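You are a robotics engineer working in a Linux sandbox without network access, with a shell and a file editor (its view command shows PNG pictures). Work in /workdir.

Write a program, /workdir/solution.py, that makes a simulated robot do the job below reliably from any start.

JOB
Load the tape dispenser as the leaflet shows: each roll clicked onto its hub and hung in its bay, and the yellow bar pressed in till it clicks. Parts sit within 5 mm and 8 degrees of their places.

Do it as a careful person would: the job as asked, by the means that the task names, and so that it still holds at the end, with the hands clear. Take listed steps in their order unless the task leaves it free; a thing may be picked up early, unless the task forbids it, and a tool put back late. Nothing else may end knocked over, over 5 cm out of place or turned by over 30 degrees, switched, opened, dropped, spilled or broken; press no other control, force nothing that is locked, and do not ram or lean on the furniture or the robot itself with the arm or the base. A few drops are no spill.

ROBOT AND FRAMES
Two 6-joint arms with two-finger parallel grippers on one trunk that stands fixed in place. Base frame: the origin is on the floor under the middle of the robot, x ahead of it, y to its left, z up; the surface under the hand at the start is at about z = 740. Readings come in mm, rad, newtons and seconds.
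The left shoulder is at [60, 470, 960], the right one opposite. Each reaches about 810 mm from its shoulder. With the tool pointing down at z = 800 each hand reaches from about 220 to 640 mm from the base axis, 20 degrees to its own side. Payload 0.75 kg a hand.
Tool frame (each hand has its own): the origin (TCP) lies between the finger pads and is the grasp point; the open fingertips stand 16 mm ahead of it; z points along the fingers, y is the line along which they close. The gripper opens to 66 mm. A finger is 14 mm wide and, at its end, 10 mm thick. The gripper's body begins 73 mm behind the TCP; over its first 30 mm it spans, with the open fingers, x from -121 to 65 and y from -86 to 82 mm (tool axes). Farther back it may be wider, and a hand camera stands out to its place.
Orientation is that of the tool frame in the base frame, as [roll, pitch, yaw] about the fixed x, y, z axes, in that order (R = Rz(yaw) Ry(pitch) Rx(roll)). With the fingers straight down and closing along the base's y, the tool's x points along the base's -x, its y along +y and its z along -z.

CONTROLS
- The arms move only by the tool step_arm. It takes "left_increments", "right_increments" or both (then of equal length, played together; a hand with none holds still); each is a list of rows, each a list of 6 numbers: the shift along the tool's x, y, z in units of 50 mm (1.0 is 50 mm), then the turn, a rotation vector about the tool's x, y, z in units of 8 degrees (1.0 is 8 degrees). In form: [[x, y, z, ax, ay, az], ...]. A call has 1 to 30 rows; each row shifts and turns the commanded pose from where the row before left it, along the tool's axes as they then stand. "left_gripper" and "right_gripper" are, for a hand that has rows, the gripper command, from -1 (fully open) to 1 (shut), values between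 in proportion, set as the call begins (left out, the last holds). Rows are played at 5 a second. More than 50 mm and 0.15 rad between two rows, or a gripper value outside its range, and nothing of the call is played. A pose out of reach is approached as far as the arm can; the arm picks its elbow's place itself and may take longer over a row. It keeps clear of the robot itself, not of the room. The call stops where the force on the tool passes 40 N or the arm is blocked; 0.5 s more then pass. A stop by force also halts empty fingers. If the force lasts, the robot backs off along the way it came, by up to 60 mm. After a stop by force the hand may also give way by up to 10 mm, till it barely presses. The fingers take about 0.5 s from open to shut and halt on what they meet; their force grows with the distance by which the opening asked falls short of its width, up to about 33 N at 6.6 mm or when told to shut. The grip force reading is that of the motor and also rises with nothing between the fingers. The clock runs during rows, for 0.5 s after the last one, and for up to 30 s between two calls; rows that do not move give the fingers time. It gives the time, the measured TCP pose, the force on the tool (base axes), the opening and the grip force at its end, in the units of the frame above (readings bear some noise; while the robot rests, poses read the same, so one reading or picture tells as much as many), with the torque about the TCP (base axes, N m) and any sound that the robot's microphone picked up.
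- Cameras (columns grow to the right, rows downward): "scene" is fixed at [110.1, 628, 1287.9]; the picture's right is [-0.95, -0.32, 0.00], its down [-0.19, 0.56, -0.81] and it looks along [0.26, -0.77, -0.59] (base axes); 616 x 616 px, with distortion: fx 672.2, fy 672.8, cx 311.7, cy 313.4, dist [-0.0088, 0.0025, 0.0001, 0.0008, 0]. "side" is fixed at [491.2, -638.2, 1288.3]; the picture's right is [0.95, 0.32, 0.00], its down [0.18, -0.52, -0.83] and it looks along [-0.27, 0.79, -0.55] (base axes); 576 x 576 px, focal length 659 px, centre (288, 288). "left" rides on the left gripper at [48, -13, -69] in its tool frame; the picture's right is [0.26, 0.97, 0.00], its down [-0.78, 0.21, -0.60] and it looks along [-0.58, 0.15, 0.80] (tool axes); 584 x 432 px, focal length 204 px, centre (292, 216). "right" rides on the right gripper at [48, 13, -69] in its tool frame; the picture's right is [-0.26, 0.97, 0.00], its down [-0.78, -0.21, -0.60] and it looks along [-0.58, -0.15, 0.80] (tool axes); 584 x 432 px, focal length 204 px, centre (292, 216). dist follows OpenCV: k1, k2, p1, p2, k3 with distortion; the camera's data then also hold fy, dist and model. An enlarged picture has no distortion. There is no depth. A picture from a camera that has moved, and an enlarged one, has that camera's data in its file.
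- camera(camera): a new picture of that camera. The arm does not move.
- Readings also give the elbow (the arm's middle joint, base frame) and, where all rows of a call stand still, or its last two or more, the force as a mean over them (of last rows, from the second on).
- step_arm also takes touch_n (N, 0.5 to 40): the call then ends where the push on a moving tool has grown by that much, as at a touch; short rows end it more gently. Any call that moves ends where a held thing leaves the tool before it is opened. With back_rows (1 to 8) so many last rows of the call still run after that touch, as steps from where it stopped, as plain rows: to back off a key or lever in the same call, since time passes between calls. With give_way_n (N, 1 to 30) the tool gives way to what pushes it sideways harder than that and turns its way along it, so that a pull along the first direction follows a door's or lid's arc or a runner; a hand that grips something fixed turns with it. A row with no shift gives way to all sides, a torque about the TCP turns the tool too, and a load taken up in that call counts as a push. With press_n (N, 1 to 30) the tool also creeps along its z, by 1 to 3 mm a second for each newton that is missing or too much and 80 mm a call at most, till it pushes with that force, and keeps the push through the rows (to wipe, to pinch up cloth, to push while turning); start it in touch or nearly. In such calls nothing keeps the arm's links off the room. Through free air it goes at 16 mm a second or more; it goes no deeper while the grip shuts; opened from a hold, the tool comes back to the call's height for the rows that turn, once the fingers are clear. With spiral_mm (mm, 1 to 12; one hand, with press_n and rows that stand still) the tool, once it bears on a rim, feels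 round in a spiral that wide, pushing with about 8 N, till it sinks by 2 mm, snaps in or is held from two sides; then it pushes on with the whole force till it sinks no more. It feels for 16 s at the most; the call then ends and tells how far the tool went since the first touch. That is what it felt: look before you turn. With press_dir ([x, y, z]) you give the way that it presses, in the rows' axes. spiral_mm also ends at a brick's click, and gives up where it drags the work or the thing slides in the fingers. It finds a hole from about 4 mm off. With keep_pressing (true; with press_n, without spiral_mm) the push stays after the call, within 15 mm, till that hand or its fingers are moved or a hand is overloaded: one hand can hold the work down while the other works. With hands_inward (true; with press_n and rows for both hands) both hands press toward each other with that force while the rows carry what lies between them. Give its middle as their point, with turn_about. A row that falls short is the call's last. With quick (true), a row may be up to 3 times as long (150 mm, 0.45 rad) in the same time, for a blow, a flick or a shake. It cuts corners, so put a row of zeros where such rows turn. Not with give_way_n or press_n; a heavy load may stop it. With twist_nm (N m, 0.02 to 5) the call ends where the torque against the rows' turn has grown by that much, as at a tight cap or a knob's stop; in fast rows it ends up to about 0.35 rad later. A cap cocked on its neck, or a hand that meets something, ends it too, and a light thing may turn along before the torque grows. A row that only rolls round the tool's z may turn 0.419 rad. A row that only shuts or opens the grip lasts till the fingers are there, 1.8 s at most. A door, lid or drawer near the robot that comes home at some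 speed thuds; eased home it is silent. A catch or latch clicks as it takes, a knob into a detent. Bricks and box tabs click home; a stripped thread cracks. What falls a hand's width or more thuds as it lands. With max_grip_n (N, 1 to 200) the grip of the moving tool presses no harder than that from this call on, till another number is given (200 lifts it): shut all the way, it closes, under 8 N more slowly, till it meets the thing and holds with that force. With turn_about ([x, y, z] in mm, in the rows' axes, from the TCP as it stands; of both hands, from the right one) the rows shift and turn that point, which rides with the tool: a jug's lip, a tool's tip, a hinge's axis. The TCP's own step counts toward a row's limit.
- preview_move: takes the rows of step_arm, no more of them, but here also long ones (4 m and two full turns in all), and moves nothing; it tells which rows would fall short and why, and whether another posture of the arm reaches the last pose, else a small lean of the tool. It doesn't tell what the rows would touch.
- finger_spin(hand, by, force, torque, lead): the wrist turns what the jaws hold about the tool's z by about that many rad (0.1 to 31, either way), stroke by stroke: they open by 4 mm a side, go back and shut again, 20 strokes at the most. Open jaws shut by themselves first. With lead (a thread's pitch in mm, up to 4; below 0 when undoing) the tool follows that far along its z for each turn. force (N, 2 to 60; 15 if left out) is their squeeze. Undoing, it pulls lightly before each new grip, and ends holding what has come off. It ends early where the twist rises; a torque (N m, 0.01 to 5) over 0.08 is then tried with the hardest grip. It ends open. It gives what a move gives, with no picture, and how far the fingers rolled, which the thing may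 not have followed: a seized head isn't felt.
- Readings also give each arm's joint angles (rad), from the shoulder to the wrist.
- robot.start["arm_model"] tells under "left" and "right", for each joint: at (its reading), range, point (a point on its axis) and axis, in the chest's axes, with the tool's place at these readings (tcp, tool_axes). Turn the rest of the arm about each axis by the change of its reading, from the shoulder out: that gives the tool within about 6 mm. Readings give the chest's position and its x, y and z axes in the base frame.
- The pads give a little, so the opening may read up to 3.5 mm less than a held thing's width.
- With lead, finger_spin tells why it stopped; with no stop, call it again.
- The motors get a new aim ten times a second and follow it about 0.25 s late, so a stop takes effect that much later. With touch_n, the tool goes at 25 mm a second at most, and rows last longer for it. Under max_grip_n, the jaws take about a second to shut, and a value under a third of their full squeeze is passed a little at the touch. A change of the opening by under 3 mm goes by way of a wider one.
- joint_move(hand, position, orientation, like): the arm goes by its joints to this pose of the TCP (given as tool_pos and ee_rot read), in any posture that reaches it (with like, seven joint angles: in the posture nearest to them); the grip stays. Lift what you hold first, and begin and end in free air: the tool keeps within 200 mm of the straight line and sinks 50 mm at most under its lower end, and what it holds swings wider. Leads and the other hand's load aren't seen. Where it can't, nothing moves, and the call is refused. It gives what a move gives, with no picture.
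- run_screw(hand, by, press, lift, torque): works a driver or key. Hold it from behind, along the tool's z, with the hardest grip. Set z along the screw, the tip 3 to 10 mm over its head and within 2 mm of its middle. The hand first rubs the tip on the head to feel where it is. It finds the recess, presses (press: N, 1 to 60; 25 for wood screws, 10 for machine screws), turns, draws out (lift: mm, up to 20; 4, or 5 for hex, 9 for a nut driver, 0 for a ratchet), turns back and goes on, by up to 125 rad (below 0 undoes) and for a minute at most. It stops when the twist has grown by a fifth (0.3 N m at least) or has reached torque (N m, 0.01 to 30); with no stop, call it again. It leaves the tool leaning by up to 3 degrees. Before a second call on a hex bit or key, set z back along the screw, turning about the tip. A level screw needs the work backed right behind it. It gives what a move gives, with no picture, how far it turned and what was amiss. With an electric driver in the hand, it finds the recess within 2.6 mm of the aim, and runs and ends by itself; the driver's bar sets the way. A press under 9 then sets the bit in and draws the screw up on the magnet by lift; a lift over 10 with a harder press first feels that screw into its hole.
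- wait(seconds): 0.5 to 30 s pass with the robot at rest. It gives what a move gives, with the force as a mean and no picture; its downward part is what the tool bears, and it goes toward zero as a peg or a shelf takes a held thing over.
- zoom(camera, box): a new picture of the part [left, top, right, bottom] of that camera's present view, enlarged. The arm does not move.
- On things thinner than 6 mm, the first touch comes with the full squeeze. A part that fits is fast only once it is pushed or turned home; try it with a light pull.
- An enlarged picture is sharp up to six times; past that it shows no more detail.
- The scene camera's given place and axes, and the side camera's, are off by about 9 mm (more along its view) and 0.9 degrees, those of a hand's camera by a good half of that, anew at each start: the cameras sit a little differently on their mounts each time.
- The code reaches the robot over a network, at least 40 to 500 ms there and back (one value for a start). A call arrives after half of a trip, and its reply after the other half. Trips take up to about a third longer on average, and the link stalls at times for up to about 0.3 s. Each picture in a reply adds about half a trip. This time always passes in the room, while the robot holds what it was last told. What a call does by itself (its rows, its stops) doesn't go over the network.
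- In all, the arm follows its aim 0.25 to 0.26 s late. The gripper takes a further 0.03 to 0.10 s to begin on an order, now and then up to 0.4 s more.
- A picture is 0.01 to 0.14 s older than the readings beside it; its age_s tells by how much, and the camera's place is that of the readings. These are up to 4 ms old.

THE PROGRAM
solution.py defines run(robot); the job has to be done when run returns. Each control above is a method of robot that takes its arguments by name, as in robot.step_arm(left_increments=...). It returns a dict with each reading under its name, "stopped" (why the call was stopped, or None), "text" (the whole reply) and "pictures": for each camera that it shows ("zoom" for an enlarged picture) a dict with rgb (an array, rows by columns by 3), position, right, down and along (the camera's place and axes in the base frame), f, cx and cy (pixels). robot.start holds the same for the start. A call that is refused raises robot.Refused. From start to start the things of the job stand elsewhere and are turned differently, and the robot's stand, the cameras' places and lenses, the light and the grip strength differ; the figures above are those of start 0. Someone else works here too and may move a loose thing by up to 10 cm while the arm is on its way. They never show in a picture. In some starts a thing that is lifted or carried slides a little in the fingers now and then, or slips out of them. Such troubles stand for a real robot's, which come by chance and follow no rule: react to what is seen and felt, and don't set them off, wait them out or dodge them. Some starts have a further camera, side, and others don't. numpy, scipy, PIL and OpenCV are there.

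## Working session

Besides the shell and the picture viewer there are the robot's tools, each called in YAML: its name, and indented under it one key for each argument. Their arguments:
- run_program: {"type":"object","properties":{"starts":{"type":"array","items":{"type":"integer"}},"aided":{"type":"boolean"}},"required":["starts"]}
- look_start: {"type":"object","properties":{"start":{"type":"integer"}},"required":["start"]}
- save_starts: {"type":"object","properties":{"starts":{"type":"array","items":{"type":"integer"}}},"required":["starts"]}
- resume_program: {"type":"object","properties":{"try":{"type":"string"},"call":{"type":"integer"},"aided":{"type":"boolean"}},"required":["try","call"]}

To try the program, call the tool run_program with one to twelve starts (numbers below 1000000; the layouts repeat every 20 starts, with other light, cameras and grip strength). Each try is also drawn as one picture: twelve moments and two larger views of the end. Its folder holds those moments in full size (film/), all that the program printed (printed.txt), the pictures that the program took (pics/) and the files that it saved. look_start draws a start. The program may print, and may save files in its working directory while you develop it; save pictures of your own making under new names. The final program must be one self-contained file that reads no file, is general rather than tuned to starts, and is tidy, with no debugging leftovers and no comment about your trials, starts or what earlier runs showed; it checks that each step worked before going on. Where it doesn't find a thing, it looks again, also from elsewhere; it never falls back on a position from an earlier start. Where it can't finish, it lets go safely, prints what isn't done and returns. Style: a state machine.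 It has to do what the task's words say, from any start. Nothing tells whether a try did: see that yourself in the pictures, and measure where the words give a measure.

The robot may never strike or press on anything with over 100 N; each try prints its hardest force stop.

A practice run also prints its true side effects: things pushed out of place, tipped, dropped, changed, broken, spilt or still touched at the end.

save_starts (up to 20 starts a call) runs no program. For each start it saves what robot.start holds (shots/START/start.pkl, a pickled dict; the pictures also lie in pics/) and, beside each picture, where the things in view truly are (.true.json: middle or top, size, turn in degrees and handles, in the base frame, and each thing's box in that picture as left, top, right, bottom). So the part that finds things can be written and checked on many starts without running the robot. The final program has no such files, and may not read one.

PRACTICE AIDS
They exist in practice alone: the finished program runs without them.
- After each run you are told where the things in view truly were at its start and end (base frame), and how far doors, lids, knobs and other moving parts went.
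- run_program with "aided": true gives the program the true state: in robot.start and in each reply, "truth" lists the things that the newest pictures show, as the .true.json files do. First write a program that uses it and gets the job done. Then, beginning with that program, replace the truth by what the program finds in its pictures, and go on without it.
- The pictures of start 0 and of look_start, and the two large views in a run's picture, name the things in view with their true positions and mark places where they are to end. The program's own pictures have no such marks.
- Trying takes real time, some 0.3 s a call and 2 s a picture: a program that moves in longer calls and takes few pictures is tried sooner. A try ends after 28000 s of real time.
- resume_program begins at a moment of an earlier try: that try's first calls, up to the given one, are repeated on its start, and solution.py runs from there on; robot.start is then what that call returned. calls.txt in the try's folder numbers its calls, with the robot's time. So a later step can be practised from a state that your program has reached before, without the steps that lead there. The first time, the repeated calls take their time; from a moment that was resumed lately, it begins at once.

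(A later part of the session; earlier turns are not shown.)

```bash
cd /workdir; cat runs/010_start0/log.txt | cut -c1-220
```

```text
0 STATE survey
1    travel l 1 calls [-0.24, -0.23, 1.76, -0.0, 1.62, -0.24] miss [  0.3 -12.3   1.5  -1.6  -1.9   1.8] tool [ 338.6  400.1 1083.1]
2    travel r 1 calls [0.91, 0.55, 0.86, -0.0, 1.54, 0.91] miss [ 2.7  0.9  9.  -2.7  0.9 -3. ] tool [ 392.3  -43.8 1030.5]
3   detect r dispenser True su1 [374.2  10.5 740.   -0.    0.  -87. ]
3   detect r white roll False su-1 
3   detect r kraft roll True su1 [ 327.1 -152.   740.    -0.    -0.    -0. ]
3   detect r narrow hub True su14 [469.9 147.6 765.1   0.   -0.    0. ]
3   detect r wide hub True su8 [ 459.6 -130.6  765.    -0.    -0.    -0. ]
3   detect r bar True su10 [496.9   9.8 740.   -0.   -0.   88.9]
4    travel r 1 calls [0.24, -0.23, 1.76, 0.0, 1.62, 0.24] miss [ -2.1 -16.8  -4.9   2.4   4.6   8.6] tool [ 337.9 -403.4 1086.1]
5    travel l 1 calls [-0.83, 0.54, 0.86, 0.0, 1.65, -0.83] miss [-5.3  7.  16.5  5.5  7.7 -4.1] tool [ 407.2   90.  1030.2]
6   track l dispenser True e0.79 c0.74 sh0.78 su1 [-12.2   4.6  -4.    0.2   1.8   1.4] sd [0.2 0.2 0.5 0.2 0.2 0.1]
6   track l bar True e0.84 c0.40 sh1.00 su9 [ 0.7 -1.6  1.6 -0.2  0.   0. ] sd [1.8 2.1 4.9 2.3 4.5 1.9]
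6   track l narrow hub True e0.76 c0.92 sh1.00 su4 [-0.  -1.   2.1  0.3 -0.1  0.2] sd [0.7 0.6 1.2 0.8 0.8 5.8]
6   track l kraft roll True e0.86 c0.69 sh0.21 su2 [-0.8  0.  -0.3 -0.1 -0.1  0.1] sd [0.7 3.1 5.1 1.  0.9 5.3]
6   track l wide hub True e0.75 c0.90 sh1.00 su1 [-0.5  0.5  0.8 -0.2 -0.   0. ] sd [0.4 0.8 0.9 0.5 0.4 4.3]
6   detect l white roll True su34 [331.  182.7 740.    0.1   0.    0.1]
6   cpu 14 
6   is dispenser None [370.9   8.4 784.9] [ -0.1  -0.  -86.6] truth ([373.0, 8.0, 785.0], -85.0, 0)
6   is bar None [496.8  10.5 753. ] [-0.  -0.  89.5] truth ([500.0, 13.0, 753.0], -89.0, 0)
6   is white roll None [331.  182.7 752. ] [0.1 0.  0.1] truth ([328.0, 180.0, 752.0], -80.0, 0)
6   is narrow hub None [467.7 147.6 793.1] [ 0. -0.  0.] truth ([465.0, 150.0, 793.0], -90.0, 0)
6   is kraft roll None [ 325.4 -153.1  758. ] [-0. -0. -0.] truth ([331.0, -156.0, 758.0], -79.0, 0)
6   is wide hub None [ 459.6 -131.   799.1] [-0. -0. -0.] truth ([465.0, -130.0, 799.0], -90.0, 0)
6 STATE pick_bar
7    grip l 36.0 -> 36.1
8    travel l 1 calls [-0.71, 0.88, 0.94, -0.18, 1.11, -2.21] miss [  7.8   0.9  -5.7  -7.2 -14.2   9.1] tool [502.2  48.4 841.6]
9   track l bar True e0.85 c0.41 sh1.00 su5 [ 2.5 -3.2 -4.  -0.9 -0.1  0.1] sd [0.1 0.1 0.3 0.3 0.8 0.1]
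10     nudge l [ -4.   18.1  23.6   4.7 -35.2   3.2] miss [-1.7  2.1 -4.2  2.2  5.5 -7.6] [-0.7 -0.4 -0.2] F [ 1.5 -1.1  1.3]
11     nudge l [ -2.3  18.7  22.9   2.7 -38.6   9.8] miss [-0.9  1.  -3.6  6.5  0.   4.4] [ 1.  -0.1  0.4] F [ 1.5 -0.6  2.3]
12     nudge l [ 0.9 -0.   2.2 -6.4  1.1 -4.4] miss [ -1.4   0.8   0.7   0.3  16.5 -14.1] [-3.5  1.5 -1.4] F [-0.7  1.3  1.7]
13     nudge l [  1.4  -0.   -2.2   0.1 -15.   13.5] miss [-1.1  1.7  0.6 -2.8 -8.2 -6.1] [ 0.2 -1.5 -0.8] F [-4.6  3.   0.6]
14     nudge l [ 1.3 -0.  -2.3  2.4  9.1  6.5] miss [ 2.4  0.4  2.5 -4.5 -4.   8.1] [ 0.6  0.5 -0.8] F [-1.5  0.3  1.2]
15     nudge l [-2.3 -0.  -3.1  4.3  4.5 -7.8] miss [-2.3 -0.7  1.2  3.1  8.3 -7.9] [-2.1  0.5 -0.4] F [-5.   5.   1.1]
16     nudge l [ 2.1 -0.  -0.8 -2.6 -8.4  7.3] miss [ -2.5   1.1  -0.9  -5.5 -10.6  -2.9] [ 0.2 -3.1  0.2] F [-4.7  3.4  1.9]
17     nudge l [ 2.6 -0.  -0.1  5.1 11.1  3.2] miss [ 0.9 -0.3 -0.5 -2.6  5.4 -2.5] [-0.6  0.5  0.2] F [-5.2  4.4  0.8]
18     nudge l [-0.9 -0.   0.5  2.6 -5.2  2.4] miss [-1.  -0.8  1.2  2.7  2.5  1.1] [-0.7  0.3 -0.1] F [-1.8  2.8  1.8]
18    settle l 7 calls [-0.7  0.3 -0.9  0.3  0.2 -0.2] droop [  0.4 -20.7  -8.9  -3.8  -4.9   2.6] play [ 5.5 11.   4.7  3.9  3.3  2.7]
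19   track l bar True e0.86 c0.56 sh0.97 su2 [-0.3 -0.7 -0.2 -0.1 -0.3 -0. ] sd [0.1 0.3 0.2 0.7 0.5 0. ]
20     nudge l [ -1.6  36.8  -5.2  -4.3 -33.3   0.7] miss [-1.6  1.4 -1.4 -2.  -5.7 -0.5] [ 0.2 -1.7 -0.1] F [-1.9  1.7  1.7]
21     nudge l [ 1.6 -0.  -0.3  2.   6.9  0.5] miss [ 1.1  1.8 -2.  -2.   1.6  6.2] [ 0.2  0.2 -0.5] F [-2.1  0.8  1.2]
21    settle l 1 calls [ 0.2  0.2 -0.8  0.   0.1 -0.3] droop [  1.4 -22.1  -8.2  -1.8  -0.   -3.1] play [ 4.9 11.   4.   3.8  2.5  2.7]
22     nudge l [ -0.4  13.4   4.2  -1.5 -18.3   1.3] miss [-0.2 -2.9 -1.2  2.3 -0.8 -4.2] [ 1.  -0.5  2.1] F [ 1.8 -0.6  3. ]
23     nudge l [ -0.3  16.9   4.2  -3.8 -16.9   5.5] miss [ 0.5  5.2  1.8 -2.   4.3  0.8] [-1.9  1.5 -3.8] F [-2.1  2.6  1.5]
24     nudge l [-0.4 -0.  -5.3  1.6 -4.1 -0.1] miss [ 0.5  0.1  4.7 -1.2 -4.7  3.4] [-0.3  0.5 -1.3] F [-8.   7.   1.5]
25     nudge l [-0.4 -0.  -4.7  1.2  4.7 -3.3] miss [ 0.1  0.3  3.6  1.9 -4.2  3.1] [ 0.   0.6 -1.2] F [-5.2  5.9  0.9]
26     nudge l [-0.1 -0.  -4.2 -1.8  4.8 -3.2] miss [-0.6  0.8 -4.  -3.7  2.2 -3.3] [-0.1 -1.2  0.8] F [-3.7  3.9  0.1]
27     nudge l [ 0.6 -0.   2.3  3.9 -0.3  3.1] miss [ 0.3  0.9 -4.9  3.8  9.7  0.5] [-0.1  0.8  0.5] F [ 1.8 -0.9  0.9]
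28     nudge l [-0.3 -0.   2.9 -3.5 -7.6 -0.8] miss [ 0.5 -0.2 -1.8  3.6  6.7  0.2] [-0.1  1.   0.3] F [-2.2  1.7  1.7]
29     nudge l [-0.5 -0.   2.2 -3.6 -7.1 -0.1] miss [ 0.1 -0.2  3.1  2.  -8.  -5.8] [ 0.8  0.  -0.6] F [ 3.6 -2.8  1.3]
30     nudge l [-0.1 -0.  -2.5 -2.   7.3  5.8] miss [ -0.3   1.3 -10.   -4.5  10.9  -1.4] [-0.2 -1.4  2.1] F [ 2.9 -1.5  0.1]
30    settle l 7 calls [-0.2 -1.5  2.1 -0.   0.5 -0. ] droop [  1.2 -24.4  -5.1  -1.6  -0.1   2.6] play [ 4.7 11.   4.4  3.6  2.1  4.7]
31    grip l 0 -> 16.7
32     nudge l [ -0.4 -33.4  -4.7   5.3  37.1  -9.8] miss [-0.2  8.6  3.7  4.5  6.4 -1.2] [-2.6  2.9 -6.7] F [ 0.6  0.5 -4.2]
33     nudge l [ -0.1 -38.8 -14.7   0.6  33.7  -8.9] miss [ 0.2 -2.5  4.4 -0.7 -0.8  5.2] [-0.5  0.5  0.1] F [-0.1  1.  -4.6]
34     nudge l [ -0.6 -24.3 -21.8   5.6  44.  -15.5] miss [-0.1 -1.7  0.   3.4 -3.4 -6.3] [ 1.  -0.1  1. ] F [ 2.1 -1.8 -4.2]
34   cpu 8 (np.float64(0.67), 'left', 0, 31, array([17., -4.,  1.]), np.float64(0.76), 13)
34   is dispenser None [370.    8.4 784.9] [ -0.1  -0.  -86.2] truth ([373.0, 8.0, 785.0], -85.0, 0)
34   is bar left [496.1  10.5 816.9] [-2.9 -0.2 90.6] truth ([500.0, 13.0, 815.0], -88.0, 2)
34   is white roll None [329.  182.7 752. ] [0.1 0.  0.1] truth ([328.0, 180.0, 752.0], -80.0, 0)
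34   is narrow hub None [466.  148.4 793.1] [ 0. -0.  0.] truth ([465.0, 150.0, 793.0], -90.0, 0)
34   is kraft roll None [ 325.4 -153.5  758. ] [-0. -0. -0.] truth ([331.0, -156.0, 758.0], -79.0, 0)
34   is wide hub None [ 459.6 -130.6  799.1] [-0. -0. -0.] truth ([465.0, -130.0, 799.0], -90.0, 0)
34 STATE set_bar
35   track l bar True e0.87 c0.54 sh0.58 su1 [-0.4  0.6 -2.4  1.1 -0.1  0.2] sd [0.7 0.1 0.2 0.2 0.6 0.1]
37    travel l 2 calls [-1.0, 0.4, 1.61, -0.13, 0.89, -2.55] miss [-0.1 -3.3 -3.1  1.6  0.9 -1.3] tool [304.5  41.8 897.6]
38   track l dispenser True e0.79 c0.79 sh0.68 su2 [-3.4 -1.8 -2.2 -0.3  0.2  0.1] sd [0.1 0.1 0.1 0.1 0.1 0.1]
38   track l bar True e0.87 c0.43 sh0.58 su2 [-0.4 -0.3  0.2 -0.6 -0.2 -0. ] sd [0.6 0.1 0.2 0.2 0.5 0.1]
39     nudge l [  1.8  28.   26.4 -15.  -46.5  15.4] miss [ 2.   1.1  8.7 -6.1 -6.6  4.4] [-0.7  1.5 -2.8] F [-0.6 -1.7  2.2]
40     nudge l [ -0.2  30.   13.6 -10.3 -38.5  12.7] miss [ 0.3  2.2 -3.7  4.   1.9 -3.7] [ 0.9 -0.2 -0.1] F [ 0.1 -1.5  2.3]
41     nudge l [-0.2 -0.   2.5 -4.2 -1.3  4.1] miss [ 0.4  0.7 -0.7  5.2  0.4 -4.3] [ 0.8  0.5 -0.3] F [ 0.3 -1.8  2.1]
42     nudge l [-0.3 -0.   0.3 -5.4 -0.4  4.6] miss [ 0.4  0.2  0.4  5.2 -0.6 -4.2] [ 0.7  0.6 -0.3] F [ 1.4 -1.3  2. ]
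43     nudge l [-0.4 -0.  -0.5 -5.3  0.6  4.3] miss [  0.4  -0.9   2.7 -10.    1.1   8.3] [-1.6  0.1 -0.2] F [-2.1  2.8  1. ]
44     nudge l [-0.2 -0.  -2.1  9.4 -1.4 -7.6] miss [-0.   1.2  1.  -7.9 -1.   9.3] [-1.  -0.4 -0.7] F [-3.1  3.7  0.6]
45     nudge l [ 0.1 -0.  -1.6  7.7  1.1 -8.9] miss [ 1.   1.6 -0.1  1.6  6.6  3.6] [-0.3  1.5 -1.1] F [-4.4  5.8  0.2]
46     nudge l [-1.  -0.  -1.  -1.5 -5.8 -3.6] miss [ 1.2  1.4 -0.8 -4.   0.6 -4.1] [ 0.1 -0.1 -0.4] F [-3.6  6.   0.9]
47     nudge l [-1.7 -6.5  3.5  5.  -1.8  2.3] miss [-0.1 -3.1 -2.8 11.9 -2.8 -0.5] [ 2.3 -0.5  2.3] F [ 5.2 -5.8 -1.7]
47    settle l 7 calls [ 2.5 -0.5  2.4 -0.1 -0.8 -0.3] droop [  0.2 -20.5  -5.8  -7.4  -3.    0.8] play [ 4.3 13.2  7.2  1.2  2.4  6.8]
48   track l dispenser True e0.80 c0.72 sh0.57 su1 [ 0.5 -0.3  0.3  0.1 -0.1 -0.1] sd [0.1 0.1 0.1 0.1 0.1 0. ]
48   track l bar True e0.87 c0.49 sh0.58 su2 [-0.  -0.2 -0.1 -0.5  0.  -0. ] sd [0.6 0.1 0.2 0.2 0.5 0.1]
49     nudge l [ -1.7  36.   11.8 -22.8 -37.9  12.2] miss [-1.8 -1.1  3.  -4.7 -4.6  4.6] [-1.2 -0.7 -0.1] F [ 1.5 -1.4  2. ]
50     nudge l [ 1.8  0.  -2.3  4.6  4.2 -4.7] miss [ 0.9  2.7  0.4 -4.8  3.7 -1.2] [-0.9  0.8 -1.5] F [-3.1  4.1  1.2]
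51     nudge l [-0.7 -0.  -1.9  4.4 -3.1  1.9] miss [ 0.6  0.8 -3.   9.1  2.9 -3.5] [1.4 0.5 0.2] F [-3.9  6.2  1.2]
52     nudge l [-0.6 -0.   2.4 -8.8 -2.6  3.2] miss [ 1.1  0.9 -0.7 -5.5 -1.5 -1. ] [ 0.1 -0.5 -0.1] F [ 1.9 -0.9  0.4]
53     nudge l [-0.9 -0.   0.5  4.8  1.3  1.9] miss [ 0.8  0.2  4.4 -4.7 -0.5  2.4] [-1.   1.1 -1.3] F [ 1.7 -0.6  0.8]
54     nudge l [-0.7 -0.  -4.4  4.5  0.4 -2.2] miss [-0.3 -0.2 -4.5 -0.4  4.8 -7.6] [ 0.1 -0.7  1.2] F [-1.5  2.1 -0.1]
55     nudge l [ 0.1 -0.   4.2  1.  -4.3  7. ] miss [-0.6 -0.  -3.8  1.4 -3.7  2.4] [ 1.1 -1.7  1.3] F [ 1.2 -2.2  1. ]
56     nudge l [ 0.6 -0.   4.1 -1.7  3.4 -2. ] miss [-0.5  0.7  4.6 -5.9 -3.2 -2.7] [-1.4  0.4 -1.5] F [ 1.2 -2.2  1.4]
56    settle l 7 calls [-1.3  0.3 -2.7  0.   0.4  0.3] droop [ -0.1 -19.9 -10.4  -1.4  -2.7   1.1] play [ 4.4 13.7  7.4  1.2  3.7  1.6]
57   track l dispenser True e0.82 c0.76 sh0.53 su0 [ 0.3 -0.1 -0.1 -0.  -0.   0. ] sd [0.1 0.1 0.1 0.1 0.1 0.1]
57   track l bar True e0.87 c0.45 sh0.58 su2 [-0.2 -0.2  0.1 -0.6  0.1 -0. ] sd [0.7 0.1 0.3 0.2 0.6 0.1]
58     nudge l [-1.2  7.1 -7.9  2.5 -2.1  3.8] miss [-0.6  2.6 -2.2 -2.8 -1.2  0.2] [-0.1 -0.9 -0.5] F [-3.2  6.1  1.1]
59     nudge l [ 0.8 -0.   1.   2.2  1.4  0.8] miss [-0.7 -0.4 -0.9  6.9 -2.1 -2.4] [ 0.9 -0.2  0.4] F [ 0.1 -2.2  1.8]
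60     nudge l [ 0.5 -0.   1.  -6.6  2.1  2. ] miss [ 0.2  1.5  1.2 -5.7  4.1  1.3] [-1.4  0.7 -1.1] F [-1.6  1.3  2. ]
61     nudge l [ 0.1 -0.  -1.9  4.9 -3.9 -0.3] miss [-1.2  1.1  1.5  1.1 -7.4 -0.3] [ 0.2 -0.8 -0.6] F [-3.7  4.6 -0.3]
62     nudge l [ 1.2 -0.  -1.7 -1.1  7.1  0.5] miss [-0.   0.5  0.2 -5.3 -1.3  2.3] [-0.5 -0.5 -0.1] F [-4.4  5.1 -0.4]
63     nudge l [ 0.2 -0.  -0.5  4.9  1.6 -1.9] miss [ 0.1 -0.2  0.5 -4.4 -1.6  3.7] [-0.3 -0.4  0.1] F [-4.2  3.6  0. ]
64     nudge l [-0.2 -0.  -0.4  4.4  1.6 -3.7] miss [-0.2  0.3 -4.4  6.5 11.3 -6.8] [0.  0.9 0.5] F [-4.2  4.9 -0.3]
65     nudge l [  0.   -0.    3.8  -5.7 -10.4   5.9] miss [  1.1   0.4  -3.9   1.2 -10.    2.9] [ 2.6 -2.2  1.4] F [ 1.  -2.6  1.9]
65    settle l 7 calls [ 3.  -2.6 -0.1 -0.4 -0.4 -0.1] droop [  0.4 -22.5  -9.6  -3.3   0.5   3.3] play [ 4.5 13.7  9.4  4.   2.1  1.8]
66     nudge l [-1.5 -3.9  7.6 -1.2  6.3 -3.4] miss [ 0.9 -5.9  4.2  1.1 -0.8  0.4] [0.2 0.8 1.7] F [ 4.6 -5.7 -3. ]
67     nudge l [-0.9  5.9 -4.2 -1.1  0.8 -0.4] miss [ 0.3 -0.7 -7.6 -3.   6.   0. ] [ 0.6 -1.7  2.4] F [-3.2  6.6  0.6]
68     nudge l [-0.3  0.   8.   3.1 -6.1 -0.2] miss [-0.4 -0.5 -2.4 -0.  -6.  -0.2] [ 1.1 -1.8  1.2] F [ 0.1 -0.6  2.1]
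69     nudge l [ 0.3  0.   2.8  0.2  5.7 -0. ] miss [-0.2  1.3 -1.5 -0.9  3.1  1.1] [-0.4  0.  -0.3] F [-0.4 -1.7  1.1]
70     nudge l [ 0.4 -0.   0.7  0.7 -2.6 -0.7] miss [-0.3  0.5  0.9 -1.6  3.5  1.7] [-0.9  0.6 -0.6] F [-1.1  1.1  1.4]
71     nudge l [ 0.3 -0.  -1.2  1.4 -3.4 -1.5] miss [-0.7  0.8 -0.3  1.7 -3.9  1.5] [ 0.4 -0.6 -0.2] F [-2.4  4.7  0.9]
72     nudge l [ 0.8 -0.  -0.2 -1.8  4.1 -1.3] miss [-0.7 -0.3  0.3 -0.5  3.6 -1.7] [-0.9  0.4 -0.1] F [-2.5  4.5 -0.4]
72    settle l 7 calls [-0.9  0.4 -0.7  0.2  0.2  0. ] droop [  0.  -19.2  -7.9  -1.3  -2.4   1.6] play [ 5.3 11.1  6.7  3.8  2.1  2.1]
73     nudge l [  0.3   6.5   2.9  -1.9 -10.6   3.3] miss [ 1.2  0.6 -1.9 -8.   0.7  6.2] [-0.1 -0.8  0.4] F [ 0.4 -1.6  1.8]
74     nudge l [ -0.9   6.    4.6   6.  -11.3  -2.9] miss [-1.2  0.2 -4.8 -0.1  4.   0.1] [-0.1 -1.2  1.1] F [-1.1  0.7  3.3]
75     nudge l [  1.5   6.4   7.4  -1.9 -14.5   3.3] miss [-0.3 -3.2  3.3 -7.3 -5.7  3.3] [-0.6 -0.9  1. ] F [ 0.7 -2.2  2.5]
75   cpu 7 
75   is dispenser None [370.7   8.5 784.9] [ -0.1  -0.  -86.4] truth ([373.0, 8.0, 785.0], -85.0, 0)
75   is bar left [306.5   3.5 809.9] [ 0.2  0.4 93.7] truth ([309.0, 3.0, 811.0], -85.0, 1)
75   is white roll None [330.3 183.  752. ] [0.1 0.  0.1] truth ([328.0, 180.0, 752.0], -80.0, 0)
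75   is narrow hub None [467.4 148.1 793.1] [ 0. -0.  0.] truth ([465.0, 150.0, 793.0], -90.0, 0)
75   is kraft roll None [ 325.5 -153.3  758. ] [-0. -0. -0.] truth ([331.0, -156.0, 758.0], -79.0, 0)
75   is wide hub None [ 459.9 -131.   799.1] [-0. -0. -0.] truth ([465.0, -130.0, 799.0], -90.0, 0)
75 STATE press_bar
76   track l dispenser True e0.81 c0.77 sh0.49 su0 [-0.  -0.1  0.4 -0.  -0.   0. ] sd [0.1 0.1 0.1 0.1 0.1 0. ]
76   track l bar True e0.86 c0.39 sh0.58 su4 [-0.  -0.3  0.1 -0.7  0.1 -0. ] sd [0.5 0.1 0.3 0.2 0.6 0.1]
76 bar in seat [array([  -0.2,   -0.2,    2.9,    0.7,    0.1, -179.9]), array([ 0.2,  0.2,  2.9, -0.1,  0.5,  0.2])]
77   ! step_arm None ['heard: snap']
77 press 5 [304.7  41.6 823.9] [-2.1  0.9  5.4] 0
78   track l dispenser True e0.80 c0.77 sh0.47 su0 [ 0.  -0.1  0.2 -0.  -0.   0. ] sd [0.1 0.1 0.1 0.1 0.1 0. ]
78   track l bar True e0.87 c0.40 sh0.58 su5 [ 0.2 -0.2 -0.5 -0.7 -0.6  0.1] sd [0.7 0.1 0.3 0.2 0.6 0.1]
78 bar in seat [-0.5 -0.1 -0.7 -0.2  0.6  0.1]
79 press 10 [304.8  41.5 823.7] [-0.6  1.4 10.7] 0
80   track l dispenser True e0.80 c0.75 sh0.47 su1 [0.  0.2 0.2 0.  0.  0. ] sd [0.1 0.1 0.1 0.1 0.1 0. ]
80   track l bar True e0.87 c0.45 sh0.58 su4 [ 0.2 -0.2 -0.5 -0.6 -0.5  0. ] sd [0.7 0.1 0.3 0.2 0.6 0.1]
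80 bar in seat [-0.5 -0.2 -0.8 -0.3  0.5  0.1]
81 press 15 [304.8  41.3 823.7] [-2.8  4.2 14.5] 0
82   track l dispenser True e0.80 c0.78 sh0.48 su1 [ 0.   0.2 -0.1 -0.   0.   0. ] sd [0.1 0.1 0.1 0.1 0.  0. ]
82   track l bar True e0.86 c0.33 sh0.58 su2 [ 0.2 -0.1 -0.3 -0.4 -0.4  0. ] sd [0.7 0.1 0.3 0.2 0.6 0.1]
82 bar in seat [-0.5 -0.3 -0.9 -0.3  0.7  0.1]
83 press 20 [304.9  41.2 823.6] [-5.6  8.3 20. ] 0
84   track l dispenser True e0.81 c0.76 sh0.48 su2 [ 0.3  0.2 -0.  -0.   0.   0.1] sd [0.1 0.1 0.1 0.1 0.  0. ]
84   track l bar True e0.87 c0.44 sh0.58 su4 [ 0.4 -0.1 -0.6 -0.5 -0.7  0. ] sd [0.7 0.1 0.3 0.2 0.6 0.1]
84 bar in seat [-0.7 -0.3 -0.9 -0.4  0.8  0.1]
85 press 28 [304.8  40.6 822.9] [-9.2 15.3 29.6] 0
86   track l dispenser True e0.80 c0.78 sh0.49 su2 [ 0.1  0.4 -0.1 -0.   0.1  0.1] sd [0.1 0.1 0.1 0.1 0.  0. ]
86   track l bar True e0.86 c0.35 sh0.58 su5 [ 0.9 -0.   0.  -0.2 -0.9  0. ] sd [0.5 0.1 0.3 0.2 0.6 0.1]
86 bar in seat [-1.1 -0.5 -1.3 -0.5  1.1  0.2]
87   ! step_arm stopped in row 1 (left hand): the force on the tool passed its limit at 40 N (the readings are from after the stop); the commanded pose is now the measured one ['stops so far: 1, the hardest at 40 N', 'st
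87    grip l 30.6 -> 24.7
88   ! step_arm None ['stops so far: 1, the hardest at 40 N']
88     nudge l [ -0.3 -32.  -10.7  12.3  41.6 -15.9] miss [-1.2  5.1  3.3  2.3  5.3  3.9] [-2.   2.2 -3.8] F [-0.2  0.9 -3.6]
89   ! step_arm None ['stops so far: 1, the hardest at 40 N']
89     nudge l [  0.9 -35.1 -17.1   8.7  37.5 -18.6] miss [-0.7  2.2 -5.6  0.4  7.4  6.6] [-0.3 -0.5  0.3] F [-0.5 -0.3 -4.6]
90   ! step_arm None ['stops so far: 1, the hardest at 40 N']
90     nudge l [  0.4 -30.3 -11.2   9.5  36.5 -20.2] miss [ 0.7  0.2  0.2 -4.7 -0.9  4. ] [-0.1 -0.3 -0. ] F [-1.5 -0.2 -3.9]
91   track l dispenser True e0.81 c0.73 sh0.63 su1 [ 0.1 -0.2 -0.3  0.   0.   0.1] sd [0.1 0.1 0.1 0.1 0.1 0.1]
91   track l bar True e0.86 c0.35 sh0.91 su0 [ 0.7  0.1 -0.  -0.  -0.3  0.1] sd [0.1 0.1 0.3 0.3 0.8 0.1]
91   cpu 12 
91   is dispenser None [371.1   7.4 784.9] [ -0.1  -0.  -86.4] truth ([373.0, 7.0, 785.0], -85.0, 0)
91   is bar None [307.5   3.2 805.2] [-0.4  0.8 93.8] truth ([309.0, 2.0, 807.0], -85.0, 0)
91   is white roll None [330.5 181.9 752. ] [0.1 0.  0.1] truth ([328.0, 180.0, 752.0], -80.0, 0)
91   is narrow hub None [467.6 147.2 793.1] [ 0. -0.  0.] truth ([465.0, 150.0, 793.0], -90.0, 0)
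91   is kraft roll None [ 326.  -154.5  758. ] [-0. -0. -0.] truth ([331.0, -156.0, 758.0], -79.0, 0)
91   is wide hub None [ 460.4 -132.   799.1] [-0. -0. -0.] truth ([465.0, -130.0, 799.0], -90.0, 0)
```

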